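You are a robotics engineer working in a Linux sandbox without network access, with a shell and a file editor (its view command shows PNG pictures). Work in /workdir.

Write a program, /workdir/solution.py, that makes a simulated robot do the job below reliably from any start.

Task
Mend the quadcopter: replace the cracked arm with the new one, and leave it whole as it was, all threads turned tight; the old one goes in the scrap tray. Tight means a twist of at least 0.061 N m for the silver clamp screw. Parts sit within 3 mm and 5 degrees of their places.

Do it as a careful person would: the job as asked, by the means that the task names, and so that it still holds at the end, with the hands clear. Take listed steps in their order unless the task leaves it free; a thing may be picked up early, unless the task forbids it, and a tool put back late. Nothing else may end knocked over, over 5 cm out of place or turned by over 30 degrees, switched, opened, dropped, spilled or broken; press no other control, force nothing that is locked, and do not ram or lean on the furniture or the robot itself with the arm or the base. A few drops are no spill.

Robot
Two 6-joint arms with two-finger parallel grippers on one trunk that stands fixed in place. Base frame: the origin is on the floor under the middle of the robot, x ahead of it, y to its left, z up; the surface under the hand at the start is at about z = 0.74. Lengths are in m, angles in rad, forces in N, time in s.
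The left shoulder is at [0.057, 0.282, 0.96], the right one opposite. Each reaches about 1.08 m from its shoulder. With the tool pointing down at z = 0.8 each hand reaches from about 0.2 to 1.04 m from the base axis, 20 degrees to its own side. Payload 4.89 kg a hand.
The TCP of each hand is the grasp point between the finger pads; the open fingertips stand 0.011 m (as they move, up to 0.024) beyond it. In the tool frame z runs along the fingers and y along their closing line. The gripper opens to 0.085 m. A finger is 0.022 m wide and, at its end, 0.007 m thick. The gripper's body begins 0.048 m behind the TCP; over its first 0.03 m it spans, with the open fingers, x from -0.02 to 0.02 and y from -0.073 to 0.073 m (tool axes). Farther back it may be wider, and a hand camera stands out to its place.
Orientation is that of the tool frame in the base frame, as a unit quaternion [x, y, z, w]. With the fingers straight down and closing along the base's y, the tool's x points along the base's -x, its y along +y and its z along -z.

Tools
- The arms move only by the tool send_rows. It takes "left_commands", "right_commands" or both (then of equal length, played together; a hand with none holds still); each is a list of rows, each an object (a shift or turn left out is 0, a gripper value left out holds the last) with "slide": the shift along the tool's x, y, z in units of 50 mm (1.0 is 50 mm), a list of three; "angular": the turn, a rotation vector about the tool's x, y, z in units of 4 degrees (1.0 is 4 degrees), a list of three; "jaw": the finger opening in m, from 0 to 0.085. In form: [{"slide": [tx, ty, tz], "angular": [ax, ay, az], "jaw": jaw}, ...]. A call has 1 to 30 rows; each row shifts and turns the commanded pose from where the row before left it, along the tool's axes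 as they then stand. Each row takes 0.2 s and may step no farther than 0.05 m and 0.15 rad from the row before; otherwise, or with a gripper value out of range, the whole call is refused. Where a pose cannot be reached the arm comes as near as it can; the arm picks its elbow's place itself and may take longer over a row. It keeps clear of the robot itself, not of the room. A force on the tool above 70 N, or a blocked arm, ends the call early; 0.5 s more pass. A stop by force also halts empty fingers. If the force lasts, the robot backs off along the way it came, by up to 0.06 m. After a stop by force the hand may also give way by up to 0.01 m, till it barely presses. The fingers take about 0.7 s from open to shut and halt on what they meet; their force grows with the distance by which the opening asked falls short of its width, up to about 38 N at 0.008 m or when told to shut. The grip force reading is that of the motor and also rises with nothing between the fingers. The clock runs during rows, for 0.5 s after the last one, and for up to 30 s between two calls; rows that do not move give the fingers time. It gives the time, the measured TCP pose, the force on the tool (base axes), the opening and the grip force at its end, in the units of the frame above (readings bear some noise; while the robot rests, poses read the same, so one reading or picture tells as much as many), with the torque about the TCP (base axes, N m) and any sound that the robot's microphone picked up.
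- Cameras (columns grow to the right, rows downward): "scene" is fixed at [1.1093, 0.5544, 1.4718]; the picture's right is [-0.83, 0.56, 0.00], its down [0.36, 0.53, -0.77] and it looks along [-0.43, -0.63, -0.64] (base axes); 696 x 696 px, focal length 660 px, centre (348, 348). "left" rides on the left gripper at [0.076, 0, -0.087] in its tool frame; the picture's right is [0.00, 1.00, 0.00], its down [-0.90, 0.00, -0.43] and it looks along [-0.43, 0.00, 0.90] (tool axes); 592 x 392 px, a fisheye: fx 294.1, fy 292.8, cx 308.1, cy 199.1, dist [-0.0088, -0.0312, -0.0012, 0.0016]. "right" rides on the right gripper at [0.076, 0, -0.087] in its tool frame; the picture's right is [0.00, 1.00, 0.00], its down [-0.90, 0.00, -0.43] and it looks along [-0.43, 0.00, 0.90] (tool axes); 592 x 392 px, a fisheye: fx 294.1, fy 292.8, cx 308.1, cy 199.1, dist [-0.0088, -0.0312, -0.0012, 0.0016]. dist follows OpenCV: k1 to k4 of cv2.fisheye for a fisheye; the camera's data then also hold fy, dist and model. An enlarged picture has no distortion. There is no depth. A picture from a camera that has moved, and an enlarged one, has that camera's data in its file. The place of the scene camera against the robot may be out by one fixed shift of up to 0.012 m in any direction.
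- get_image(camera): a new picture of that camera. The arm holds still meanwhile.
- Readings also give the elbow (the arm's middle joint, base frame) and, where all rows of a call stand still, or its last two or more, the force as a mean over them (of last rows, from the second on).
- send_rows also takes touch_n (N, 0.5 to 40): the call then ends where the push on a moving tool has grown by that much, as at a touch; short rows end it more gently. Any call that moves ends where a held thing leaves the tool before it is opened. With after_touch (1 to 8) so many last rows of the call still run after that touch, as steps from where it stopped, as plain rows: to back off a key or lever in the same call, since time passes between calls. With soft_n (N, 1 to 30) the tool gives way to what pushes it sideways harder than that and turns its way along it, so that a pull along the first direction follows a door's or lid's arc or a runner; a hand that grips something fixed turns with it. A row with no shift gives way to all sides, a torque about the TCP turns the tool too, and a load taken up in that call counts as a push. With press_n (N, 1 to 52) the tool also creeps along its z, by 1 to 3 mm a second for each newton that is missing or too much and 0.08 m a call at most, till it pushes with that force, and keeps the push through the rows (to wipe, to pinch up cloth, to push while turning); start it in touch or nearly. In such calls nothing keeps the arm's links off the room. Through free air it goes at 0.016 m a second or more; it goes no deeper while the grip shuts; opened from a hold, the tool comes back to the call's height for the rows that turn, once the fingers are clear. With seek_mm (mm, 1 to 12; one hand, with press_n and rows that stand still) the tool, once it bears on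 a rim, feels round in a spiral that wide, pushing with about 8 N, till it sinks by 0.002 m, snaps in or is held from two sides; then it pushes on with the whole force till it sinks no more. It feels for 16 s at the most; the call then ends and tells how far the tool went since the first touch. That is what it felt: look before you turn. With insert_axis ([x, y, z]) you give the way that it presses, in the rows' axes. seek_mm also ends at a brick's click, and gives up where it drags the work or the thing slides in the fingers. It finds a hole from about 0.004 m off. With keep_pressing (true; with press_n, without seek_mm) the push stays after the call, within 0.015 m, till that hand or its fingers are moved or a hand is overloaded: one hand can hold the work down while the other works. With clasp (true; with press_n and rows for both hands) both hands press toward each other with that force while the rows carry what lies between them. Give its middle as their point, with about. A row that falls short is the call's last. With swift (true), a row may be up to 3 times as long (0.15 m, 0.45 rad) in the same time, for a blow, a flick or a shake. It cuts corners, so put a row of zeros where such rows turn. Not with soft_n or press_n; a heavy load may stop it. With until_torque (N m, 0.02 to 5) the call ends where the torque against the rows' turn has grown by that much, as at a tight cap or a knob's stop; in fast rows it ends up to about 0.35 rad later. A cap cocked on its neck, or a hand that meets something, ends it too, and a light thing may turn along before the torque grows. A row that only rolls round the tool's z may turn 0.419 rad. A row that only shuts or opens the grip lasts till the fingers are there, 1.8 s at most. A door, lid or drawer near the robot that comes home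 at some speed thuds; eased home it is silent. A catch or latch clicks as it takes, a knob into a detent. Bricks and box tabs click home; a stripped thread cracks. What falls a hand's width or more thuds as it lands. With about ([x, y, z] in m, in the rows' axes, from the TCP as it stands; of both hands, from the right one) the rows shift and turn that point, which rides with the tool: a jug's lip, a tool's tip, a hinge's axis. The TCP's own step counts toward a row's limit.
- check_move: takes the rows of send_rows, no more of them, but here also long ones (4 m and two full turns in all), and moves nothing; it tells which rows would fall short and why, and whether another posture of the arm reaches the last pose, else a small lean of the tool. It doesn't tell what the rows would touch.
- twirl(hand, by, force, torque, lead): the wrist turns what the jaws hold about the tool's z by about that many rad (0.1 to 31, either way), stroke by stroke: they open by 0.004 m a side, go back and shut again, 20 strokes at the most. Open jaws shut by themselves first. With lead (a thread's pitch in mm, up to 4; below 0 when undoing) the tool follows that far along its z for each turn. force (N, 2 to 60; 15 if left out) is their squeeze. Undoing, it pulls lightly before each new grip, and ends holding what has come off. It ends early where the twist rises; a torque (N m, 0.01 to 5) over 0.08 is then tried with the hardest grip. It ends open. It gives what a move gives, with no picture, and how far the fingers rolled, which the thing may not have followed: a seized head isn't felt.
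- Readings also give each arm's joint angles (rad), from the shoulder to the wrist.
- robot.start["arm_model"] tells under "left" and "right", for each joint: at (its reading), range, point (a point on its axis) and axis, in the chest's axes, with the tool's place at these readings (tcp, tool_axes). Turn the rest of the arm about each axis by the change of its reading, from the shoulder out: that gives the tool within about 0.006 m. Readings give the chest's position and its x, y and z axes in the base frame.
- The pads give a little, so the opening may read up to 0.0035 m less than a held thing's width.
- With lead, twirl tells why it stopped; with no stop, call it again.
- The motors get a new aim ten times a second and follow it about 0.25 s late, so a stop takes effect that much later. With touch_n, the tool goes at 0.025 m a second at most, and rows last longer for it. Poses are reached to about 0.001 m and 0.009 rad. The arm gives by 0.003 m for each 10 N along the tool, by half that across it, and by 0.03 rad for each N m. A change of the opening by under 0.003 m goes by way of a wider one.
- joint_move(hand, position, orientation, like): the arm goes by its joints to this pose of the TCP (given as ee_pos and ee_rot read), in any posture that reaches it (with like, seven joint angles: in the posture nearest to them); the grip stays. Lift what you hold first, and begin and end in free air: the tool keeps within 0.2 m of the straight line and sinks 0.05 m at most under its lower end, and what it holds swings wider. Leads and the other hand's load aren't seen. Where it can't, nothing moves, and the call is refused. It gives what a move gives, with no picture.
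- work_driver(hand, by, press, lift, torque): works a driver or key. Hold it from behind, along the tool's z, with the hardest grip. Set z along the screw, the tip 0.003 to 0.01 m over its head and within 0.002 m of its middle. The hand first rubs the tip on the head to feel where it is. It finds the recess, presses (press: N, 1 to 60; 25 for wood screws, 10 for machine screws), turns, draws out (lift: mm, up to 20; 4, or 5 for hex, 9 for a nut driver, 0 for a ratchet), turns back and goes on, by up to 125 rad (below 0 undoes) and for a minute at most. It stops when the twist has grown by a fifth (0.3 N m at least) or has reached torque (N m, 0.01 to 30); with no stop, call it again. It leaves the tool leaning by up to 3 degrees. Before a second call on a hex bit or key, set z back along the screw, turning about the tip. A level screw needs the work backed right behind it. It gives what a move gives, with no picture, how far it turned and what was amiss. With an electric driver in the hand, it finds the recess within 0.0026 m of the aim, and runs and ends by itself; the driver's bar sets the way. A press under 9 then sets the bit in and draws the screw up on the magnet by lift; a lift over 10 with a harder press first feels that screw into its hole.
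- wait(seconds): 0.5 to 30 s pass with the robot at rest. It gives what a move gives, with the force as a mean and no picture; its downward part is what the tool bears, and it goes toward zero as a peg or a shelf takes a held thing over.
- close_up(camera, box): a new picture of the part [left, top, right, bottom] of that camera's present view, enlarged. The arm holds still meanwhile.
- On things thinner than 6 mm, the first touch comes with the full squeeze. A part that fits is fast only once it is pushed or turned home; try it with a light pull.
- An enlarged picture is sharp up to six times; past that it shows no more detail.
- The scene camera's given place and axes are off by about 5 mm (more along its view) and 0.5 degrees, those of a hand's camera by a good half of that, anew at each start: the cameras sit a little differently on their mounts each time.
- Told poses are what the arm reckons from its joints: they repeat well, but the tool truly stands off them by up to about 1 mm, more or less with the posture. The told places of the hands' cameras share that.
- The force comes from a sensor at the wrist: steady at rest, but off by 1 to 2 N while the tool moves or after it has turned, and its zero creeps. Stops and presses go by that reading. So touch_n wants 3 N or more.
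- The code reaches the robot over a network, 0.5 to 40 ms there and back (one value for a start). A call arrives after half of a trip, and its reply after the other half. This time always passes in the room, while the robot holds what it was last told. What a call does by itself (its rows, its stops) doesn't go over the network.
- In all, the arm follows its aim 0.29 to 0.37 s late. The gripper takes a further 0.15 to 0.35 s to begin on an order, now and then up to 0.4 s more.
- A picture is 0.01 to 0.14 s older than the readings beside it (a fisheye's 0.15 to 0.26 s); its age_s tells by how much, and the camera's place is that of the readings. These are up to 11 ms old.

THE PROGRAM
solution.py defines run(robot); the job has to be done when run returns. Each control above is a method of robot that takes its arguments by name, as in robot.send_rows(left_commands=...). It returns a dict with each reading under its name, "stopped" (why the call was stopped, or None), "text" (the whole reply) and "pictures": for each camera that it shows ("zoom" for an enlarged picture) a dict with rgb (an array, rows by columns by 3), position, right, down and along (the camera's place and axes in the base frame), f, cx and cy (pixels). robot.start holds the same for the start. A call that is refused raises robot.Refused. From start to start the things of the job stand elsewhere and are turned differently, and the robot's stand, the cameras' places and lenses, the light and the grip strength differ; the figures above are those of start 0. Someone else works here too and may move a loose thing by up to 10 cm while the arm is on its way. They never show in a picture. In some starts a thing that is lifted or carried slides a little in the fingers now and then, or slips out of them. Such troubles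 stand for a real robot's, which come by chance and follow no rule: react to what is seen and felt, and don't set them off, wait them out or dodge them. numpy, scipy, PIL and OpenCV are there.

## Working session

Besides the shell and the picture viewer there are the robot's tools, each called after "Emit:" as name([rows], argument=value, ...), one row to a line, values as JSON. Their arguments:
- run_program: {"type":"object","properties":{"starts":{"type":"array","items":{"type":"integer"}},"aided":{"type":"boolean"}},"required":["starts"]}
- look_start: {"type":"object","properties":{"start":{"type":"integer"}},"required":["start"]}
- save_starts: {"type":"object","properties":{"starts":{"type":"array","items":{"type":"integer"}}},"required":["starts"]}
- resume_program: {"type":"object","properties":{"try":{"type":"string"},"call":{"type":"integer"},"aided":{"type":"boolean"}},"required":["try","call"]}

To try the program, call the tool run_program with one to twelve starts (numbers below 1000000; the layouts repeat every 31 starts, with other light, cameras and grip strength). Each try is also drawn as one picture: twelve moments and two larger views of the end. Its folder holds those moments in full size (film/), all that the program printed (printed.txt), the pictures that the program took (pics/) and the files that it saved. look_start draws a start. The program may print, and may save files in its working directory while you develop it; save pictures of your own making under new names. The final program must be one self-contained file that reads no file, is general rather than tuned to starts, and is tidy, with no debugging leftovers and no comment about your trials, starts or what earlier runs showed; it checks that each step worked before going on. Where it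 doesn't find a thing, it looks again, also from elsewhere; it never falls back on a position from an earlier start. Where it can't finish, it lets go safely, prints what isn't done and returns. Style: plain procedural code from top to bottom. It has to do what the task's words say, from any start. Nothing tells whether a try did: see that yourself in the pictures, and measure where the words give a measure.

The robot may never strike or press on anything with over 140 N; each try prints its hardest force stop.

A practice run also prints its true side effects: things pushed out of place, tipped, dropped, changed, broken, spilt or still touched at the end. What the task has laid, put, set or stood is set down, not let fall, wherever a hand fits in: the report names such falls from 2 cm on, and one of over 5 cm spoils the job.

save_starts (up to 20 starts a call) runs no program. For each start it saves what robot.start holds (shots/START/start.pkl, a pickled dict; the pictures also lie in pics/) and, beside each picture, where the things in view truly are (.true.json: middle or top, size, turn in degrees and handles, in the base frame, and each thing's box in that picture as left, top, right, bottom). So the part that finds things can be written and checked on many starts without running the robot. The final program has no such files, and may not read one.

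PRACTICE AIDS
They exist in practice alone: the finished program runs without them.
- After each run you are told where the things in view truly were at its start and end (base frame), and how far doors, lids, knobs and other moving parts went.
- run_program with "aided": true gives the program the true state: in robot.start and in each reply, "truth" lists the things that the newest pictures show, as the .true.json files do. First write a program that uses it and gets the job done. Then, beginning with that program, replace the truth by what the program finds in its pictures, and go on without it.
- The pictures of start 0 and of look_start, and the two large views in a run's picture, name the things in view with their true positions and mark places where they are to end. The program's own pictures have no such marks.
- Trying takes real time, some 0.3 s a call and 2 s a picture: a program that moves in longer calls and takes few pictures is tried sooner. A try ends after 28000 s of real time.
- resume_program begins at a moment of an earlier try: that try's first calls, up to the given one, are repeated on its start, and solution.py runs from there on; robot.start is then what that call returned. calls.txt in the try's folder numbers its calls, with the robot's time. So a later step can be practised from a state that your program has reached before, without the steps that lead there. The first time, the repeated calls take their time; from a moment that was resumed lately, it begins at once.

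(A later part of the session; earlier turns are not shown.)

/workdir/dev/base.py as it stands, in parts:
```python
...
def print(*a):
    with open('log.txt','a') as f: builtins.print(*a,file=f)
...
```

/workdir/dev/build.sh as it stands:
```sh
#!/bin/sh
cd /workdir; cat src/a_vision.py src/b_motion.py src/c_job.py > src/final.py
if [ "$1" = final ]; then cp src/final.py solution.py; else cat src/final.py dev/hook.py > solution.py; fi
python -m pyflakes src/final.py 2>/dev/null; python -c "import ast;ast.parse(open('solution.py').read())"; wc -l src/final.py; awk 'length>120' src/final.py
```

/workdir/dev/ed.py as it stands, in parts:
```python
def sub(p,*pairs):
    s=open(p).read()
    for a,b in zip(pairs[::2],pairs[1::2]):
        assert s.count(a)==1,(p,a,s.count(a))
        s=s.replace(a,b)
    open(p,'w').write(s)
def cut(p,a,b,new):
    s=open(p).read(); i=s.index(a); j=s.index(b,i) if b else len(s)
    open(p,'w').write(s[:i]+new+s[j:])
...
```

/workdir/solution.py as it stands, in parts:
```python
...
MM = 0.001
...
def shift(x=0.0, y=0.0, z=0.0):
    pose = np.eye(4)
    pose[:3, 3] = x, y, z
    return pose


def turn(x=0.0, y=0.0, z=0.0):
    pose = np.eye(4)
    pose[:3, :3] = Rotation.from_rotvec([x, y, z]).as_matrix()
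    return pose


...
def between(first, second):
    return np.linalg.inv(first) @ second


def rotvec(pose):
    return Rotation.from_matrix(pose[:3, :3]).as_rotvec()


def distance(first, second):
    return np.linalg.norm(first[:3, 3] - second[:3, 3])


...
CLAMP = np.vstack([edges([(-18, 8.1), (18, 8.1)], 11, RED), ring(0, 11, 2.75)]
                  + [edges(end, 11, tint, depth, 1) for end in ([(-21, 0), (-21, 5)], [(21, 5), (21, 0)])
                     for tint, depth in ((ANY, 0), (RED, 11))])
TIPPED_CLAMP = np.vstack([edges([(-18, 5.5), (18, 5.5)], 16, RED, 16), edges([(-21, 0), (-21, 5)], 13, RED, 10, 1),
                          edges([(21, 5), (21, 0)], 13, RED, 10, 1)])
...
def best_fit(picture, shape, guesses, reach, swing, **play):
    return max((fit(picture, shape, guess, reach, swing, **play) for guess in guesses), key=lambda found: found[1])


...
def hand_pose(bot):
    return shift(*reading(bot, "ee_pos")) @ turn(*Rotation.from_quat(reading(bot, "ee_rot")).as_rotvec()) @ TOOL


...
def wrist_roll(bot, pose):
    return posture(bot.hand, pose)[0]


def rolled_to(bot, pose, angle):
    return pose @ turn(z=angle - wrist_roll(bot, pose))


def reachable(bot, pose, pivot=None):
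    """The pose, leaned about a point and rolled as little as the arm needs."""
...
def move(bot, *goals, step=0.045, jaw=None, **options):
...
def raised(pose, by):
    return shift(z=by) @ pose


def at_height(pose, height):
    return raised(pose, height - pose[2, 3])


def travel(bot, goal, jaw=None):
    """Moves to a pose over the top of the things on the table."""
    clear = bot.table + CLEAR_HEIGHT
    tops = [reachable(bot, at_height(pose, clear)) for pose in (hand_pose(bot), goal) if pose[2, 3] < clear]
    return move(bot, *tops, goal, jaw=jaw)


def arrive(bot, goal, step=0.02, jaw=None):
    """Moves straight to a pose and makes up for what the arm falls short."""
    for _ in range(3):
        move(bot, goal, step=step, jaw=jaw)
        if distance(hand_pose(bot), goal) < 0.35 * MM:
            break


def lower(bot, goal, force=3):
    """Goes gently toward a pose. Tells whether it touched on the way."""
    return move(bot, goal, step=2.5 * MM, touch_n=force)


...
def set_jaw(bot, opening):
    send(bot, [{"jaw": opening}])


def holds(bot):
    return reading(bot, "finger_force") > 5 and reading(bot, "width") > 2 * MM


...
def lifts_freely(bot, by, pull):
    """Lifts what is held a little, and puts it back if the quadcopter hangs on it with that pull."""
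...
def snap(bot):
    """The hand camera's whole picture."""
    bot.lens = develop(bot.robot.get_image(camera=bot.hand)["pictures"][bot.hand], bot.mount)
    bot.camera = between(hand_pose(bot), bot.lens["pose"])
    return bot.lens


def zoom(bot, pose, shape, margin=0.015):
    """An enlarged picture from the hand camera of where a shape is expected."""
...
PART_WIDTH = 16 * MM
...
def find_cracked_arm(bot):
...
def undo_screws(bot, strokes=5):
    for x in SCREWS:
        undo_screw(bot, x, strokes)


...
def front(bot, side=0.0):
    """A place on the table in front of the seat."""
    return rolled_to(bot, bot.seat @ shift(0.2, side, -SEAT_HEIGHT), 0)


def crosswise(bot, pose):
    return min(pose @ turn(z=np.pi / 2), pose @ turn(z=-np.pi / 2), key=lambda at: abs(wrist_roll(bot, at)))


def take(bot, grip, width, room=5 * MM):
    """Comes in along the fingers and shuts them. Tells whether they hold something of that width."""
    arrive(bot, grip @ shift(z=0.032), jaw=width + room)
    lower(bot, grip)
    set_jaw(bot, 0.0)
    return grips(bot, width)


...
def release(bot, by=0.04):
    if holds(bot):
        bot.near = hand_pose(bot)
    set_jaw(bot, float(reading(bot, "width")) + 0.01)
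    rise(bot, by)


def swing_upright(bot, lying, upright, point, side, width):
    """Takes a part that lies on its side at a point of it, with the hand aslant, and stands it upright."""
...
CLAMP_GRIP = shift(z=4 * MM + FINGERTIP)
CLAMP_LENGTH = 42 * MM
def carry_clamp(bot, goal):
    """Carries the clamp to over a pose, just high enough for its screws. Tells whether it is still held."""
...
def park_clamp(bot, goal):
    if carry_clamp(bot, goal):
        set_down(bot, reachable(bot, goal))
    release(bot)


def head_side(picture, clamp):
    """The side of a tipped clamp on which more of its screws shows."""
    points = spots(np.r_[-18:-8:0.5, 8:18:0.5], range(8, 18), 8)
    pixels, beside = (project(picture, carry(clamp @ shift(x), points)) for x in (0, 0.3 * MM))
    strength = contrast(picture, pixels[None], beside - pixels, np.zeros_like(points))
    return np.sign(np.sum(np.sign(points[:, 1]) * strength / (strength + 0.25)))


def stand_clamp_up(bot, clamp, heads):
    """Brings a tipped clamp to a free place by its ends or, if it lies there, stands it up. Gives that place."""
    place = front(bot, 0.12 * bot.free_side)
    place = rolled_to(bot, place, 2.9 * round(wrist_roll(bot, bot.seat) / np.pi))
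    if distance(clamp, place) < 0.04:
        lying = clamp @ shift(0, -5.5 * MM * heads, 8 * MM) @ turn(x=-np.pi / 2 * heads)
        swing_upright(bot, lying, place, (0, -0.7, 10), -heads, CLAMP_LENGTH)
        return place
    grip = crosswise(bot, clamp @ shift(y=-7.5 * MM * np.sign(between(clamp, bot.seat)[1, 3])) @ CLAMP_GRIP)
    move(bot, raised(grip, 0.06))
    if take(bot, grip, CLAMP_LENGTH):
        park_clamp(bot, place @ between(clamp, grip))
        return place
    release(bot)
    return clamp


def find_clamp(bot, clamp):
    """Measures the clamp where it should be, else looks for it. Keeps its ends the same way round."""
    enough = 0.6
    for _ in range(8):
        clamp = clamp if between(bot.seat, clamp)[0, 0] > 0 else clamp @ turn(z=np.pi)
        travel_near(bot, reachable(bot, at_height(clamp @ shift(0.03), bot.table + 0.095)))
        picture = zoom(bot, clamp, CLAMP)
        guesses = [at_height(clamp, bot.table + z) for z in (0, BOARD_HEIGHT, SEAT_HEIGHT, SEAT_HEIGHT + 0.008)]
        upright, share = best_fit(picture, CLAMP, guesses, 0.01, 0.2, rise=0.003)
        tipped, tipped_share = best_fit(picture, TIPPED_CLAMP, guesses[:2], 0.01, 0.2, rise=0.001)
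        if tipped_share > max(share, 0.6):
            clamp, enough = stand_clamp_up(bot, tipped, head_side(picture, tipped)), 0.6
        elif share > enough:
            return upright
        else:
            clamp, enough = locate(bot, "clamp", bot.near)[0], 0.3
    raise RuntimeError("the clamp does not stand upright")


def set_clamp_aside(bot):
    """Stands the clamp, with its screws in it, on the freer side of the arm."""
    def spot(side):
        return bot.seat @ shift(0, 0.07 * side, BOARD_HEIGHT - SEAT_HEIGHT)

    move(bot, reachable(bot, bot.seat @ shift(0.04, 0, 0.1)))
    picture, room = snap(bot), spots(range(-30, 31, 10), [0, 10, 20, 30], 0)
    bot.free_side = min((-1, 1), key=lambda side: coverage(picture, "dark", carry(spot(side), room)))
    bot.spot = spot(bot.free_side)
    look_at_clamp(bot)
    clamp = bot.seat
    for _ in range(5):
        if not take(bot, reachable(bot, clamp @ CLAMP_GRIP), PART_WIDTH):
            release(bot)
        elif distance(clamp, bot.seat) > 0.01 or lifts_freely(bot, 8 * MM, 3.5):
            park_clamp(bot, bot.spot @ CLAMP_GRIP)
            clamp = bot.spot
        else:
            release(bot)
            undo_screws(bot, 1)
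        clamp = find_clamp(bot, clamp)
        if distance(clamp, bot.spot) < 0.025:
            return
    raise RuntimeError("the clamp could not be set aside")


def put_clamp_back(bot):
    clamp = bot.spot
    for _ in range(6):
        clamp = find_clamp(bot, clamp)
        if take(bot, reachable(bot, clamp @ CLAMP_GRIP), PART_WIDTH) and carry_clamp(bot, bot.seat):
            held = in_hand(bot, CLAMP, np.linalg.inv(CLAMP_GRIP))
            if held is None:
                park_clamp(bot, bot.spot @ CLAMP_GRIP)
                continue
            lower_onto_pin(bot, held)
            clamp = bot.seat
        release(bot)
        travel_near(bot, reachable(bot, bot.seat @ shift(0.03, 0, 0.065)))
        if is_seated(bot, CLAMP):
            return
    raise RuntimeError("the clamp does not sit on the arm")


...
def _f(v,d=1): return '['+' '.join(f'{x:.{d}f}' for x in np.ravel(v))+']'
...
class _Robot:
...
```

```bash
cd /workdir; cat dev/exp6.py; cat dev/ev.sh; cat dev/hook.py; wc -l runs/021_start19/log.txt; cat runs/021_start19/printed.txt | tail -20
```

```text
def _exp(robot):
    bot = SimpleNamespace(robot=robot, now=robot.start, hand="left", mount=np.eye(4), table=0.74, seat=None, near=None, filled_tray=None)
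    rng=np.random.default_rng(int(abs(robot.start['left_ee_pos'][0])*1e5)); U=rng.uniform
    find_cracked_arm(bot); undo_screws(bot); set_clamp_aside(bot); clamp=find_clamp(bot,bot.spot)
    def state():
        p=snap(bot); t=[t for t in p['truth'] if t['name']=='red arm clamp'][0]; sc=[t for t in p['truth'] if 'screw' in t['name']]
        T=between(bot.seat,shift(*t['centre'])@turn(z=np.radians(t['yaw'])))
        return f"{_f(T[:2,3]*1e3,0)}y{np.degrees(rotvec(T)[2]):.0f} t{t['tilt']} s{[round(1e3*np.linalg.norm(np.subtract(s['centre'],t['centre']))) for s in sc]}".replace(', ',','),t['tilt']
    for k in range(5):
        if not take(bot,reachable(bot,clamp@CLAMP_GRIP),PART_WIDTH): print('no grip'); break
        a,b=(0.09,0.0) if rng.random()<0.5 else (0.02,0.11)
        carry_clamp(bot,bot.seat@shift(0,-a)); h=hand_pose(bot)
        rows=line_rows(h,h@shift(0,a-b),U(0.015,0.03)); rows[1]['jaw']=0.03
        send(bot,rows+REST); bot.near=hand_pose(bot); rise(bot,0.03)
        move(bot,reachable(bot,bot.seat@shift(0.04,-0.04,0.1))); s,tilt=state(); print(s,end=' ')
        clamp=find_clamp(bot,bot.spot)
        if tilt>25: print('->',state()[0],end='')
        print('; ',end='')
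def run(robot):
    try: _exp(_Robot(robot))
    except (RuntimeError,IndexError) as e: print(e)
#!/bin/sh
# ev.sh run from to : condensed events
awk -v a=${2:-0} -v b=${3:-9999} '/^[0-9]/{n=$1} n>=a&&n<=b{ if($0~/^   (=>|FORCED|fit ARM|fit CLAMP)/){sub(/ moved .* at /," at "); print n,$0} else if($2~/set_jaw$/){for(i=1;i<=NF;i++) if($i=="w") print n,$2,"w",$(i+1)} else if($0~/left the tool|thud/) print n,$2,"LOST/THUD"}' runs/$1/log.txt | tr -s ' ' | cut -c1-${W:-110}


# ================= development hook (not part of the final program)
import pickle as _pk, sys as _sys, traceback as _tb
_S={'n':0,'truth':None,'k':0}
def _log(*a):
    with open('log.txt','a') as f: print(*a,file=f)
def _f(v,d=1): return '['+' '.join(f'{x:.{d}f}' for x in np.ravel(v))+']'
def _where():
    out=[];fr=_sys._getframe(2)
    while fr:
        n=fr.f_code.co_name
        if n=='run': break
        if n[0] not in '_<' and n not in('send','move'): out.append(n)
        fr=fr.f_back
    return '/'.join(out[::-1][-3:])
def _true(t):
    T=shift(*t['centre'])@turn(z=np.radians(t['yaw'])); n=t['name']
    if 'clamp' in n: return T@shift(0,0,-0.0055)
    if 'quad' in n: return T@turn(z=-np.pi/4)@shift(0.069,0,-0.014)
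    if 'arm' in n: return T@turn(y=-np.radians(t['tilt']))@shift(-0.041,0,-0.008)
    return T@shift(0,0,-0.015)
class _Robot:
    def __init__(s,r): s.r=r; s.start=r.start; s.Refused=r.Refused
    def __getattr__(s,name):
        def _call(**k):
            r=getattr(s.r,name)(**k); _S['n']+=1; h='right' if 'right_commands' in k else 'left'
            if 'left_ee_pos' in r:
                extra=[l[:75] for l in r['text'].split('\n') if not l.startswith(('left','right','chest','clock'))]
                _log(_S['n'],_where(),'t',r['clock'],'p',_f(np.array(r[h+'_ee_pos'])*1e3),'F',_f(r[h+'_ft_force']),'Tz',r[h+'_ft_torque'][2],'w',round(r[h+'_width']*1e3,1),'g',r[h+'_finger_force'],'j6',r[h+'_joint angles'][-1],{a:round(b,3) for a,b in k.items() if 'comm' not in a} or '',extra or '')
            else:
                for c,p in r['pictures'].items():
                    p['id']=_S['n']; p['truth']=r.get('truth'); p['where']=_where()
                    q={a:b for a,b in p.items() if a!='rgb'}; _pk.dump(q,open(f"k{_S['n']:03d}.pkl",'wb')); cv2.imwrite(f"k{_S['n']:03d}.png",p['rgb'][:,:,::-1])
                tr=' '.join(f"{t['name'][:3]}{_f(np.array(t['centre'])*1e3,0)}/{t['yaw']:.0f}/{t['tilt']}" for t in r.get('truth') or [] if 'centre' in t and any(n in t['name'] for n in ('clamp','arm','quad','tray')))
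                _log(_S['n'],_where(),'PIC',k['camera'],'TRUTH' if tr else '',tr)
            return r
        return _call
_fit0=fit
def _fit(picture,shape,guess,*a,**k):
    pose,share=_fit0(picture,shape,guess,*a,**k)
    name=next((n for n,v in globals().items() if v is shape),next((('ARM' if not w.angle else f'ARM{np.degrees(w.angle):.0f}') for n,v in WAYS.items() for w in v if w.shape is shape),'mixed' if len(shape)>40 else 'head'))
    d=between(guess,pose); s=f"   fit {name} share {share:.2f} moved {_f(d[:3,3]*1e3)} {_f(np.degrees(rotvec(d)))} at {_f(pose[:3,3]*1e3)}"
    want={'TRAY':'tray','CLAMP':'red arm clamp','ARM':' arm','ARM_ROOT':' arm'}.get(name,' arm' if name.startswith('ARM') else 'quadcopter')
    ts=[_true(t) for t in picture.get('truth') or [] if 'centre' in t and t['name'].endswith(want)]
    if ts:
        d=between(min(ts,key=lambda T:distance(T,pose)),pose); s+=f" ERR {_f(d[:3,3]*1e3)} {_f(np.degrees(rotvec(d)))}"
    _log(s); _S['k']+=1
    with open('fits.pkl','ab') as f: _pk.dump(dict(id=picture.get('id'),name=name,shape=shape,guess=guess,pose=pose,share=share,a=a,k=k,where=picture.get('where')),f)
    return pose,share
fit=_fit
_search0=search
def _search(picture,look,*a,**k):
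    T=_search0(picture,look,*a,**k); name=next((f'{n}{np.degrees(w.angle):.0f}' for n,v in WAYS.items() for i,w in enumerate(v) if w.look is look),'?')
    if T is not None and likeness(picture,look,T)>0.15: _log('   search',name,None if T is None else f"{_f(T[:3,3]*1e3,0)} yaw {np.degrees(np.arctan2(T[1,0],T[0,0])):.0f} like {likeness(picture,look,T):.2f}")
    return T
search=_search
def _spy(name):
    f0=globals()[name]
    def _w(bot,*a,**k):
        r=f0(bot,*a,**k)
        s=f"{_f(r[:3,3]*1e3)} {_f(np.degrees(rotvec(r)))}" if isinstance(r,np.ndarray) and r.shape==(4,4) else r
        _log('   =>',name,s,f"mount {_f(bot.mount[:3,3]*1e3)} {_f(np.degrees(rotvec(bot.mount)),2)} seat {_f(bot.seat[:3,3]*1e3)}" if name in('calibrate_camera','feel_height') else '')
        if name=='feel_height': _pk.dump(dict(mount=bot.mount,seat=bot.seat),open('cal.pkl','wb'))
        return r
    globals()[name]=_w
for _n in ('calibrate_camera','feel_height','lifts_freely','feels_tight','head_is_down','in_hand','lower_onto_pin','is_seated','tray_is_at','pick_arm'):
    if _n in globals(): _spy(_n)
_run0=run
def run(robot):
    _run0(_Robot(robot))
188 runs/021_start19/log.txt
the clamp could not be set aside
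```

```bash
cd /workdir; grep -n "set_clamp_aside" runs/021_start19/log.txt | head -1; sed -n '70,140p' runs/021_start19/log.txt | cut -c1-210
```

```text
85:60 set_clamp_aside t 146.7 p [785.2 -16.9 863.7] F [1.6 5.0 0.0] Tz -0.2 w 13.7 g 0.0 j6 -2.752  
46 undo_screws/undo_screw/stroke t 101.5 p [836.9 -16.3 800.6] F [-1.7 -6.4 0.1] Tz 0.28 w 7.0 g 29.1 j6 2.855  
47 undo_screws/undo_screw/stroke t 105.3 p [837.3 -16.1 800.1] F [1.8 4.8 0.0] Tz -0.17 w 13.3 g 0.2 j6 -2.854  
48 undo_screws/undo_screw/stroke t 109.7 p [837.6 -16.4 801.0] F [-1.7 -6.3 0.4] Tz 0.28 w 8.1 g 28.6 j6 2.852  
49 undo_screws/undo_screw/stroke t 113.5 p [837.5 -16.7 801.5] F [1.6 4.9 0.2] Tz -0.19 w 13.3 g 0.2 j6 -2.848  
50 undo_screws/undo_screw/stroke t 118.0 p [837.6 -16.8 801.1] F [-1.5 -7.2 0.6] Tz 0.26 w 7.8 g 29.1 j6 2.855  
51 undo_screws/undo_screw/stroke t 122.0 p [837.9 -16.8 800.8] F [2.3 4.5 0.0] Tz -0.17 w 13.7 g 0.1 j6 -2.854  
52 undo_screws/undo_screw/stroke t 126.4 p [837.5 -16.4 801.6] F [-1.5 -6.1 0.5] Tz 0.29 w 8.1 g 28.5 j6 2.85  
53 undo_screws/undo_screw/stroke t 130.6 p [837.6 -16.4 801.8] F [2.0 4.5 0.4] Tz -0.17 w 13.3 g 0.1 j6 -2.855  
54 undo_screws/undo_screw/stroke t 135.0 p [837.8 -16.3 802.8] F [-1.8 -6.2 0.0] Tz 0.29 w 7.0 g 28.8 j6 2.857  
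55 undo_screws/undo_screw/lifts_freely t 136.4 p [838.0 -16.6 802.8] F [-2.2 -6.6 0.1] Tz 0.29 w 7.0 g 29.3 j6 2.854  
56 undo_screws/undo_screw/lifts_freely t 138.6 p [838.1 -16.9 805.9] F [-2.2 -6.9 0.2] Tz 0.28 w 7.0 g 28.5 j6 2.854  
   => lifts_freely True 
57 undo_screws/undo_screw/rise t 139.8 p [838.2 -16.8 802.8] F [-2.2 -6.6 -0.2] Tz 0.28 w 7.0 g 28.5 j6 2.854  
58 undo_screw/leave_screw/set_jaw t 141.0 p [838.1 -16.5 803.0] F [-2.1 -6.9 -0.1] Tz 0.28 w 13.7 g 0.1 j6 2.854  
59 undo_screw/leave_screw/rise t 142.4 p [837.8 -16.7 823.4] F [-1.9 -6.4 0.1] Tz 0.27 w 13.7 g 0.0 j6 2.854  
60 set_clamp_aside t 146.7 p [785.2 -16.9 863.7] F [1.6 5.0 0.0] Tz -0.2 w 13.7 g 0.0 j6 -2.752  
61 set_clamp_aside/snap PIC left TRUTH new[619 -74 761]/16/6 red[825 -17 770]/-180/0 sil[838 -17 770]/50/0 sil[812 -17 770]/41/0 cra[784 -17 772]/-180/0 lon[893 -16 778]/-135/0 scr[748 -249 755]/-145/0
62 set_clamp_aside/look_at_clamp/travel_near t 147.9 p [794.5 -16.1 829.2] F [2.0 5.0 0.2] Tz -0.17 w 13.7 g 0.1 j6 -2.758  
63 measure_seat/measure/zoom PIC left TRUTH new[619 -74 761]/16/6 red[825 -17 770]/-180/0 sil[838 -17 770]/50/0 sil[812 -17 770]/41/0 cra[784 -17 772]/-180/0 lon[893 -16 778]/-135/0 scr[748 -249 755]/-145/0
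   fit mixed share 0.90 moved [0.1 0.5 0.0] [0.0 -0.0 0.0] at [824.7 -17.2 764.1] ERR [-0.7 1.2 0.1] [0.0 0.0 0.3]
64 set_clamp_aside/take/arrive t 149.4 p [823.9 -17.3 824.3] F [0.9 4.5 -0.1] Tz -0.16 w 21.5 g 0.0 j6 -2.766  
65 set_clamp_aside/take/arrive t 150.7 p [825.0 -17.3 823.5] F [1.4 4.7 -0.2] Tz -0.18 w 21.5 g 0.1 j6 -2.772  
66 set_clamp_aside/take/arrive t 151.9 p [825.1 -17.4 824.6] F [1.4 4.8 0.5] Tz -0.18 w 21.5 g 0.0 j6 -2.768  
67 set_clamp_aside/take/lower t 155.7 p [825.2 -17.5 792.4] F [0.0 0.2 0.1] Tz 0.0 w 21.1 g 0.1 j6 -2.77 {'touch_n': 3} 
68 set_clamp_aside/take/set_jaw t 156.7 p [825.2 -17.3 792.5] F [0.2 0.8 0.0] Tz 0.0 w 15.9 g 29.2 j6 -2.77  
69 set_clamp_aside/lifts_freely t 158.1 p [825.2 -17.3 792.5] F [0.8 1.0 -0.2] Tz 0.01 w 15.9 g 29.0 j6 -2.77  
70 set_clamp_aside/lifts_freely t 160.7 p [825.1 -17.3 799.8] F [0.2 0.2 -0.9] Tz -0.01 w 15.9 g 28.4 j6 -2.77  
   => lifts_freely True 
71 set_clamp_aside/park_clamp/carry_clamp t 162.3 p [825.1 -17.2 817.6] F [0.1 -0.4 -0.3] Tz 0.0 w 15.9 g 28.7 j6 -2.77  
72 set_clamp_aside/park_clamp/carry_clamp t 164.3 p [824.2 50.5 816.8] F [0.5 0.0 -0.1] Tz 0.0 w 0.0 g 21.0 j6 -2.845  ['stopped in row 8 (left hand): the held thing left the tool; the commanded p']
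73 set_clamp_aside/park_clamp/carry_clamp t 165.5 p [825.0 53.6 816.8] F [0.1 0.0 -0.5] Tz -0.01 w 0.0 g 20.3 j6 -2.848  
74 park_clamp/release/set_jaw t 166.8 p [825.0 53.6 816.7] F [0.1 0.0 -0.4] Tz -0.01 w 10.0 g 0.0 j6 -2.848  
75 park_clamp/release/rise t 168.4 p [824.8 53.7 857.5] F [0.3 0.0 -0.5] Tz -0.01 w 10.0 g 0.0 j6 -2.848  
76 set_clamp_aside/find_clamp/travel_near t 169.6 p [794.0 53.0 834.9] F [0.4 0.0 0.2] Tz 0.0 w 10.0 g 0.1 j6 -2.838  
77 set_clamp_aside/find_clamp/zoom PIC left TRUTH new[619 -74 761]/16/6 red[824 15 751]/179/0 sil[837 17 760]/34/12 sil[812 17 760]/34/12 cra[783 -17 772]/-180/0 lon[893 -16 778]/-134/0 scr[748 -249 755]/-145/0
   fit CLAMP share 0.00 moved [-0.0 0.0 0.0] [-0.0 -0.0 -0.0] at [824.5 53.3 740.1] ERR [0.2 -38.3 -5.4] [0.0 0.0 1.3]
   fit CLAMP share 0.00 moved [-0.0 0.0 0.0] [-0.0 -0.0 0.0] at [824.5 53.3 746.1] ERR [0.2 -38.3 0.6] [0.0 0.0 1.3]
   fit CLAMP share 0.00 moved [-0.0 -0.0 0.0] [0.0 0.0 0.0] at [824.5 53.3 764.1] ERR [0.2 -38.3 18.6] [0.0 0.0 1.3]
   fit CLAMP share 0.00 moved [0.0 -0.0 -0.0] [0.0 -0.0 0.0] at [824.5 53.3 772.1] ERR [0.2 -38.3 26.6] [0.0 0.0 1.3]
   fit TIPPED_CLAMP share 0.00 moved [-0.0 -0.0 -0.0] [0.0 -0.0 -0.0] at [824.5 53.3 740.1] ERR [-1.7 -70.5 -23.9] [0.0 0.0 -0.7]
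   fit TIPPED_CLAMP share 0.00 moved [0.0 -0.0 0.0] [-0.0 -0.0 0.0] at [824.5 53.3 746.1] ERR [-1.7 -70.5 -17.9] [0.0 0.0 -0.7]
78 locate/survey/travel t 173.5 p [812.8 52.9 1069.7] F [-1.3 -5.1 0.3] Tz 0.23 w 10.0 g 0.2 j6 0.003  
79 locate/survey/snap PIC left TRUTH new[619 -74 761]/16/6 red[824 15 751]/179/0 sil[837 17 760]/34/12 sil[812 17 760]/34/12 cra[783 -17 772]/-180/0 lon[893 -16 778]/-134/0 scr[748 -249 755]/-145/0
   search clamp0 [824 13 746] yaw 168 like 0.78
   search clamp0 [820 17 764] yaw 172 like 0.76
80 find_clamp/locate/zoom PIC left TRUTH new[619 -74 761]/16/6 red[824 15 751]/179/0 sil[837 17 760]/34/12 sil[812 17 760]/34/12 cra[783 -17 772]/-180/0 lon[893 -16 778]/-134/0 scr[748 -249 755]/-145/0
   fit CLAMP share 0.93 moved [-0.9 -2.9 -0.5] [-0.0 0.0 11.4] at [825.6 15.1 745.6] ERR [-1.6 -0.1 0.1] [-0.0 0.0 0.4]
   fit CLAMP share 0.93 moved [0.9 2.9 -0.5] [0.0 -0.0 11.4] at [825.6 15.1 745.6] ERR [-1.6 -0.1 0.1] [-0.0 -0.0 -179.6]
81 find_clamp/locate/zoom PIC left TRUTH new[619 -74 761]/16/6 red[824 15 751]/179/0 sil[837 17 760]/34/12 sil[812 17 760]/34/12 cra[783 -17 772]/-180/0 lon[893 -16 778]/-134/0 scr[748 -249 755]/-145/0
   fit CLAMP share 0.94 moved [-5.0 0.4 -16.1] [-0.0 0.0 7.4] at [825.1 15.4 748.0] ERR [-1.1 -0.4 2.5] [-0.0 0.0 0.4]
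   fit CLAMP share 0.94 moved [5.0 -0.4 -16.1] [0.0 -0.0 7.4] at [825.1 15.4 748.0] ERR [-1.1 -0.4 2.5] [-0.0 -0.0 -179.6]
82 find_clamp/travel_near/travel t 178.1 p [795.8 15.1 835.4] F [0.1 -0.2 -0.2] Tz -0.01 w 10.0 g 0.0 j6 -2.81  
83 set_clamp_aside/find_clamp/zoom PIC left TRUTH new[619 -74 761]/16/6 red[824 15 751]/179/0 sil[837 17 760]/34/12 sil[812 17 760]/34/12 cra[783 -17 772]/-180/0 lon[893 -16 778]/-134/0 scr[748 -249 755]/-145/0
   fit CLAMP share 0.87 moved [0.4 0.8 6.2] [0.0 -0.0 0.1] at [824.7 14.7 746.3] ERR [-0.8 0.3 0.8] [-0.0 -0.0 0.4]
   fit CLAMP share 0.87 moved [0.4 0.8 0.3] [0.0 -0.0 0.1] at [824.8 14.7 746.4] ERR [-0.8 0.3 0.9] [-0.0 -0.0 0.4]
   fit CLAMP share 0.37 moved [-3.0 0.3 -4.5] [0.0 0.0 0.0] at [828.1 15.1 759.6] ERR [-4.1 -0.2 14.1] [-0.0 0.0 0.4]
   fit CLAMP share 0.24 moved [-6.5 -0.1 -1.3] [0.0 0.0 -0.0] at [831.7 15.5 770.8] ERR [-7.6 -0.6 25.3] [-0.0 0.0 0.3]
   fit TIPPED_CLAMP share 0.60 moved [2.4 3.4 -0.7] [0.0 0.0 0.1] at [822.7 12.1 739.4] ERR [0.8 -29.3 -24.6] [-0.0 0.0 -1.6]
   fit TIPPED_CLAMP share 0.59 moved [0.1 3.2 -0.7] [-0.0 0.0 0.1] at [825.0 12.2 745.4] ERR [-1.5 -29.4 -18.6] [-0.0 0.0 -1.6]
84 set_clamp_aside/take/arrive t 180.2 p [823.8 14.3 806.7] F [-0.1 -0.1 0.1] Tz 0.0 w 20.7 g 0.1 j6 -2.82  
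85 set_clamp_aside/take/arrive t 181.4 p [824.8 14.3 805.9] F [0.4 -0.1 0.2] Tz -0.02 w 20.7 g 0.0 j6 -2.82  
86 set_clamp_aside/take/arrive t 182.7 p [824.7 15.4 806.1] F [0.4 -0.2 -0.2] Tz -0.01 w 20.7 g 0.1 j6 -2.822  
87 set_clamp_aside/take/lower t 185.4 p [824.9 14.7 785.1] F [-0.4 0.7 0.7] Tz 0.01 w 20.7 g 0.0 j6 -2.819 {'touch_n': 3} ['stopped in row 11 (left hand): the force on the tool changed by as much as ']
88 set_clamp_aside/take/set_jaw t 186.6 p [824.9 14.7 785.1] F [0.1 0.2 0.0] Tz 0.03 w 0.0 g 23.6 j6 -2.819  
89 set_clamp_aside/release/set_jaw t 187.8 p [824.9 14.7 785.1] F [0.1 0.2 0.2] Tz 0.02 w 10.0 g 0.1 j6 -2.819  
90 set_clamp_aside/release/rise t 189.4 p [825.3 14.8 824.7] F [-0.5 0.1 -0.1] Tz 0.01 w 10.0 g 0.1 j6 -2.819  
91 set_clamp_aside/find_clamp/travel_near t 190.7 p [794.5 14.3 835.4] F [-0.4 0.0 0.1] Tz 0.02 w 10.0 g 0.0 j6 -2.81  
92 set_clamp_aside/find_clamp/zoom PIC left TRUTH new[619 -74 761]/16/6 red[825 15 751]/180/0 sil[839 15 760]/54/12 sil[810 14 760]/55/13 cra[783 -17 772]/-180/0 lon[893 -16 778]/-134/0 scr[748 -249 755]/-145/0
   fit CLAMP share 0.88 moved [-0.1 0.2 5.9] [0.0 -0.0 0.7] at [824.9 14.5 746.0] ERR [0.1 0.5 0.5] [-0.0 -0.0 0.1]
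   fit CLAMP share 0.88 moved [-0.2 0.2 0.2] [0.0 -0.0 0.7] at [824.9 14.5 746.3] ERR [0.1 0.5 0.8] [-0.0 -0.0 0.1]
   fit CLAMP share 0.28 moved [-3.6 0.4 -3.7] [0.0 0.0 3.5] at [828.4 14.2 760.4] ERR [-3.4 0.8 14.9] [-0.0 -0.0 2.9]
```

```bash
cd /workdir; sed -n '140,190p' runs/021_start19/log.txt | grep -v "fit \|PIC" | cut -c1-170; python -c "
import cv2
a=cv2.imread('runs/021_start19/k083.png');b=cv2.imread('runs/021_start19/k080.png')
print(a.shape,b.shape)
h=500
import numpy as np
cv2.imwrite('dev/t.png',np.hstack([cv2.resize(a,(h,h)),cv2.resize(b,(h,h))]))"; ls runs/021_start19 | grep -v '^k'; ls runs/021_start19/film
```

```text
93 set_clamp_aside/take/arrive t 192.8 p [824.7 14.7 805.5] F [-0.6 0.0 0.2] Tz 0.01 w 20.7 g 0.1 j6 -2.813  
94 set_clamp_aside/take/arrive t 194.0 p [825.7 14.7 806.6] F [-0.7 0.1 0.1] Tz 0.01 w 20.7 g 0.1 j6 -2.805  
95 set_clamp_aside/take/arrive t 195.2 p [824.7 14.6 805.6] F [-0.3 0.3 0.0] Tz 0.01 w 20.7 g 0.1 j6 -2.813  
96 set_clamp_aside/take/lower t 197.9 p [824.3 14.7 784.8] F [-0.4 0.5 0.8] Tz 0.01 w 20.7 g 0.1 j6 -2.808 {'touch_n': 3} ['stopped in row 11 (left hand): the force on th
97 set_clamp_aside/take/set_jaw t 199.3 p [824.3 14.7 784.8] F [-0.1 0.1 0.2] Tz 0.0 w 0.0 g 23.3 j6 -2.808  
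98 set_clamp_aside/release/set_jaw t 200.5 p [824.3 14.7 784.8] F [0.0 0.3 0.2] Tz 0.0 w 10.0 g 0.0 j6 -2.808  
99 set_clamp_aside/release/rise t 202.1 p [824.8 14.7 824.5] F [0.2 -0.5 -0.2] Tz 0.01 w 10.0 g 0.1 j6 -2.808  
100 set_clamp_aside/find_clamp/travel_near t 203.3 p [794.0 14.4 835.6] F [-0.1 -0.5 0.5] Tz 0.01 w 10.0 g 0.0 j6 -2.796  
102 set_clamp_aside/take/arrive t 205.5 p [824.9 13.8 806.1] F [-0.1 0.0 0.1] Tz 0.0 w 20.7 g 0.0 j6 -2.8  
103 set_clamp_aside/take/arrive t 206.7 p [825.9 15.1 805.9] F [0.0 0.1 0.0] Tz -0.01 w 20.7 g 0.0 j6 -2.808  
104 set_clamp_aside/take/arrive t 207.9 p [825.1 13.8 805.8] F [0.2 -0.1 -0.2] Tz 0.0 w 20.7 g 0.1 j6 -2.808  
105 set_clamp_aside/take/lower t 210.7 p [825.4 13.8 784.8] F [0.4 0.7 0.9] Tz -0.01 w 20.7 g 0.1 j6 -2.808 {'touch_n': 3} ['stopped in row 11 (left hand): the force on t
106 set_clamp_aside/take/set_jaw t 212.1 p [825.4 13.8 784.8] F [0.1 0.4 0.5] Tz 0.0 w 0.0 g 23.8 j6 -2.808  
107 set_clamp_aside/release/set_jaw t 213.7 p [824.9 14.0 784.5] F [0.0 -0.4 0.1] Tz -0.02 w 10.0 g 0.1 j6 -2.808  
108 set_clamp_aside/release/rise t 215.3 p [824.6 14.0 824.5] F [-0.2 0.3 -0.1] Tz -0.01 w 10.0 g 0.1 j6 -2.808  
109 set_clamp_aside/find_clamp/travel_near t 216.5 p [794.8 14.6 835.5] F [0.0 0.2 0.3] Tz 0.01 w 10.0 g 0.0 j6 -2.796  
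111 set_clamp_aside/take/arrive t 218.6 p [825.4 14.1 805.7] F [0.1 0.0 0.1] Tz -0.01 w 20.7 g 0.0 j6 -2.817  
112 set_clamp_aside/take/arrive t 219.8 p [824.3 14.3 805.8] F [0.1 0.4 0.2] Tz -0.01 w 20.7 g 0.1 j6 -2.808  
113 set_clamp_aside/take/arrive t 221.0 p [825.1 15.8 805.7] F [-0.2 0.0 0.3] Tz 0.0 w 20.7 g 0.0 j6 -2.812  
114 set_clamp_aside/take/lower t 223.7 p [825.1 14.3 784.9] F [0.2 0.5 1.0] Tz 0.0 w 20.7 g 0.0 j6 -2.8 {'touch_n': 3} ['stopped in row 11 (left hand): the force on the t
115 set_clamp_aside/take/set_jaw t 225.1 p [825.1 14.3 784.9] F [0.1 0.2 0.2] Tz 0.0 w 0.0 g 23.5 j6 -2.8  
116 set_clamp_aside/release/set_jaw t 226.3 p [825.1 14.3 784.9] F [0.3 0.0 0.5] Tz 0.01 w 10.0 g 0.0 j6 -2.8  
117 set_clamp_aside/release/rise t 227.9 p [825.3 14.2 824.6] F [-0.3 0.0 -0.3] Tz -0.02 w 10.0 g 0.1 j6 -2.8  
118 set_clamp_aside/find_clamp/travel_near t 229.1 p [794.8 14.8 835.1] F [0.0 0.1 -0.4] Tz -0.02 w 10.0 g 0.1 j6 -2.796  
(592, 592, 3) (592, 592, 3)
cal.pkl
calls.txt
film
film.png
fits.pkl
log.txt
pics
printed.txt
solution.py
00_0s.png
01_15s.png
02_27s.png
03_49s.png
04_75s.png
05_87s.png
06_110s.png
07_126s.png
08_151s.png
09_180s.png
10_202s.png
11_229s.png
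```

View /workdir/dev/t.png

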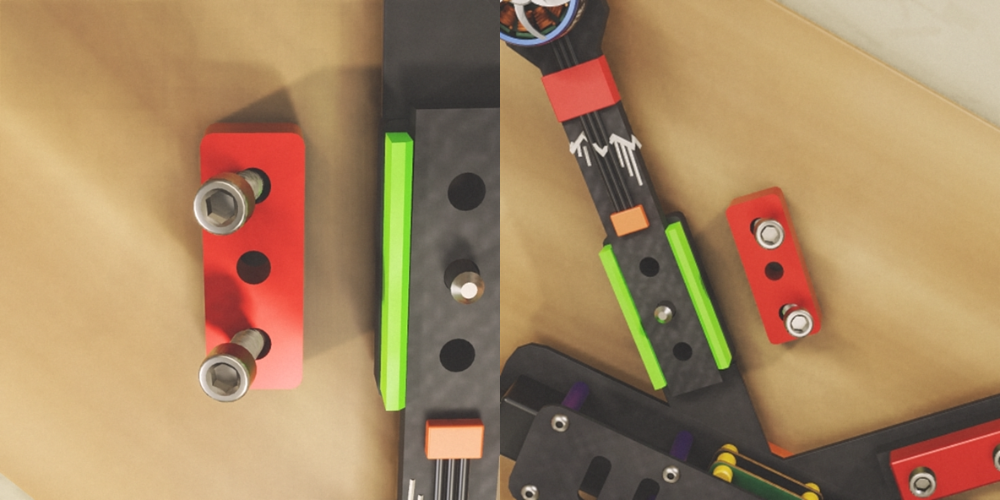

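```bash
cd /workdir; grep -h "stand_arm_up/lower\|swing_upright/take/lower" runs/*/log.txt | cut -c1-150 | head -12; grep -l "stand_arm_up" runs/*/log.txt | head -20; cat dev/ed.py
```

```text
281 fit_new_arm/stand_arm_up/lower t 562.5 p [563.0 -78.7 769.1] F [-0.3 -0.5 -0.2] Tz -0.01 w 42.0 g 0.1 j6 -1.888 {'touch_n': 3} 
293 fit_new_arm/stand_arm_up/lower t 490.9 p [633.6 29.8 768.0] F [-0.2 -1.0 0.7] Tz 0.03 w 42.1 g 0.1 j6 1.775 {'touch_n': 3} 
353 fit_new_arm/stand_arm_up/lower t 597.2 p [657.7 12.7 768.7] F [-0.6 0.5 0.7] Tz -0.07 w 42.1 g 0.0 j6 1.866 {'touch_n': 3} 
157 fit_new_arm/stand_arm_up/lower t 323.8 p [743.2 121.2 767.9] F [0.0 0.3 0.4] Tz 0.02 w 42.0 g 0.1 j6 -2.185 {'touch_n': 3} 
193 fit_new_arm/stand_arm_up/lower t 403.3 p [709.9 86.0 768.8] F [-0.3 0.0 1.0] Tz 0.03 w 42.0 g 0.0 j6 -2.189 {'touch_n': 3} 
228 fit_new_arm/stand_arm_up/lower t 418.5 p [655.4 -2.1 768.8] F [-0.2 -0.3 0.2] Tz 0.01 w 42.2 g 0.1 j6 -1.747 {'touch_n': 3} 
203 fit_new_arm/stand_arm_up/lower t 401.8 p [715.6 110.4 768.5] F [0.1 0.1 0.5] Tz -0.02 w 42.2 g 0.0 j6 -1.897 {'touch_n': 3} 
409 fit_new_arm/stand_arm_up/lower t 781.2 p [713.6 156.7 767.4] F [-0.2 -0.2 -0.6] Tz 0.05 w 42.0 g 0.0 j6 -2.011 {'touch_n': 3} 
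180 fit_new_arm/stand_arm_up/lower t 349.3 p [658.5 9.9 769.1] F [-0.3 -0.2 -0.5] Tz -0.02 w 41.9 g 0.0 j6 1.88 {'touch_n': 3} 
199 fit_new_arm/stand_arm_up/lower t 391.4 p [684.4 58.1 768.2] F [-0.1 0.4 0.1] Tz 0.02 w 41.5 g 0.1 j6 -1.89 {'touch_n': 3} 
373 fit_new_arm/stand_arm_up/lower t 617.5 p [618.4 -8.7 767.7] F [-0.1 -0.1 0.0] Tz 0.01 w 42.0 g 0.1 j6 1.765 {'touch_n': 3} 
415 fit_new_arm/stand_arm_up/lower t 694.1 p [655.4 2.3 768.8] F [-0.1 -0.3 -0.1] Tz 0.0 w 42.0 g 0.1 j6 1.868 {'touch_n': 3} 
runs/014_start10/log.txt
runs/014_start12/log.txt
runs/014_start14/log.txt
runs/014_start15/log.txt
runs/014_start19/log.txt
runs/014_start21/log.txt
runs/014_start6/log.txt
runs/014_start7/log.txt
runs/014_start8/log.txt
runs/016_start18/log.txt
runs/016_start24/log.txt
runs/016_start25/log.txt
runs/016_start29/log.txt
runs/016_start30/log.txt
runs/016_start6/log.txt
runs/016_start8/log.txt
runs/018_start32/log.txt
runs/018_start33/log.txt
runs/018_start38/log.txt
runs/019_start33/log.txt
def sub(p,*pairs):
    s=open(p).read()
    for a,b in zip(pairs[::2],pairs[1::2]):
        assert s.count(a)==1,(p,a,s.count(a))
        s=s.replace(a,b)
    open(p,'w').write(s)
def cut(p,a,b,new):
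    s=open(p).read(); i=s.index(a); j=s.index(b,i) if b else len(s)
    open(p,'w').write(s[:i]+new+s[j:])
A,B,C='src/a_vision.py','src/b_motion.py','src/c_job.py'
```

```bash
cd /workdir; python - <<'E'
import sys; sys.path.insert(0,'dev')
from ed import *
sub(C,'''    """Comes in along the fingers and shuts them. Tells whether they hold something of that width."""
    arrive(bot, grip @ shift(z=0.032), jaw=width + room)
    lower(bot, grip)
    set_jaw(bot, 0.0)
''','''    """Comes in along the fingers and shuts them if they get there. Tells whether they hold that width."""
    arrive(bot, grip @ shift(z=0.032), jaw=width + room)
    lower(bot, grip)
    if distance(hand_pose(bot), grip) < 5 * MM:
        set_jaw(bot, 0.0)
''',
'''def head_side(picture, clamp):''','''def move_by_ends(bot, clamp, place):
    """Brings a loose clamp to a place, for which the fingers need no room beside it. Gives where it is then."""
    grip = crosswise(bot, clamp @ shift(y=-7.5 * MM * np.sign(between(clamp, bot.seat)[1, 3])) @ CLAMP_GRIP)
    move(bot, raised(grip, 0.06))
    if take(bot, grip, CLAMP_LENGTH):
        park_clamp(bot, place @ between(clamp, grip))
        return place
    release(bot)
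    return clamp


def take_clamp(bot, clamp):
    """Tells whether the fingers got the clamp across its middle. If they found no room, moves it to where there is."""
    if take(bot, reachable(bot, clamp @ CLAMP_GRIP), PART_WIDTH):
        return True
    release(bot)
    if distance(clamp, bot.seat) > 0.015:
        move_by_ends(bot, clamp, bot.spot)
    return False


def head_side(picture, clamp):''',
'''        if not take(bot, reachable(bot, clamp @ CLAMP_GRIP), PART_WIDTH):
            release(bot)
        elif distance(clamp, bot.seat) > 0.01 or lifts_freely(bot, 8 * MM, 3.5):
            park_clamp(bot, bot.spot @ CLAMP_GRIP)
            clamp = bot.spot
        else:
''','''        if take_clamp(bot, clamp) and (distance(clamp, bot.seat) > 0.01 or lifts_freely(bot, 8 * MM, 3.5)):
            park_clamp(bot, bot.spot @ CLAMP_GRIP)
            clamp = bot.spot
        elif holds(bot):
''',
'''        if take(bot, reachable(bot, clamp @ CLAMP_GRIP), PART_WIDTH) and carry_clamp(bot, bot.seat):''',
'''        if take_clamp(bot, clamp) and carry_clamp(bot, bot.seat):''')
cut(C,'def stand_clamp_up','def find_clamp','''def stand_clamp_up(bot, clamp, heads):
    """Brings a tipped clamp to a free place or, if it lies there, stands it up. Gives where it is then."""
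    place = front(bot, 0.12 * bot.free_side)
    place = rolled_to(bot, place, 2.9 * round(wrist_roll(bot, bot.seat) / np.pi))
    if distance(clamp, place) > 0.04:
        return move_by_ends(bot, clamp, place)
    lying = clamp @ shift(0, -5.5 * MM * heads, 8 * MM) @ turn(x=-np.pi / 2 * heads)
    swing_upright(bot, lying, place, (0, -0.7, 10), -heads, CLAMP_LENGTH)
    return place


''')
E
cat > dev/exp7.py <<'E'

def _exp(robot):
    bot = SimpleNamespace(robot=robot, now=robot.start, hand="left", mount=np.eye(4), table=0.74, seat=None, near=None, filled_tray=None)
    rng=np.random.default_rng(int(abs(robot.start['left_ee_pos'][0])*1e5)); U=rng.uniform
    find_cracked_arm(bot); undo_screws(bot); set_clamp_aside(bot); clamp=find_clamp(bot,bot.spot)
    def state():
        p=snap(bot); t=[t for t in p['truth'] if t['name']=='red arm clamp'][0]; sc=[t for t in p['truth'] if 'screw' in t['name']]
        T=between(bot.seat,shift(*t['centre'])@turn(z=np.radians(t['yaw'])))
        return f"{_f(T[:2,3]*1e3,0)}y{np.degrees(rotvec(T)[2]):.0f} t{t['tilt']} s{[round(1e3*np.linalg.norm(np.subtract(s['centre'],t['centre']))) for s in sc]}".replace(', ',',')
    # near the rail
    take_clamp(bot,clamp); g=bot.seat@shift(U(-0.005,0.02),bot.free_side*0.036,-0.018); park_clamp(bot,g@CLAMP_GRIP)
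    clamp=find_clamp(bot,g); g=bot.seat@shift(U(-0.005,0.02),bot.free_side*U(0.023,0.03),-0.018)
    clamp=find_clamp(bot,move_by_ends(bot,clamp,g)); print('near',state(),end=' ')
    ok=take_clamp(bot,clamp)
    if ok: park_clamp(bot,bot.spot@CLAMP_GRIP)
    clamp=find_clamp(bot,clamp); print(ok,'->',state(),end='; ')
    # tip it
    P=rolled_to(bot,front(bot,0.1*bot.free_side),2.9*round(wrist_roll(bot,bot.seat)/np.pi))
    clamp=find_clamp(bot,move_by_ends(bot,clamp,P)); heads=rng.choice([-1,1])
    lying=P@shift(0,-5.5*MM*heads,8*MM)@turn(x=-np.pi/2*heads)
    swing_upright(bot,clamp,lying,(0,-0.7,10),-heads,CLAMP_LENGTH)
    travel(bot,reachable(bot,at_height(P@shift(0.03),bot.table+0.095))); print('tip',state(),end=' ')
    T,sh=best_fit(zoom(bot,P,CLAMP),TIPPED_CLAMP,[P],0.01,0.2,rise=0.001)
    g=bot.seat@shift(U(-0.005,0.02),bot.free_side*U(0.045,0.09),-0.018)@turn(z=U(-0.4,0.4))
    move_by_ends(bot,T,g); move(bot,reachable(bot,bot.seat@shift(0.04,-0.04,0.1))); print(state(),end=' ')
    put_clamp_back(bot); print('=>',state())
def run(robot):
    try: _exp(_Robot(robot))
    except (RuntimeError,IndexError) as e: print(e)
E
dev/build.sh; cat dev/exp7.py >> solution.py
```

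```text
1191 src/final.py
```

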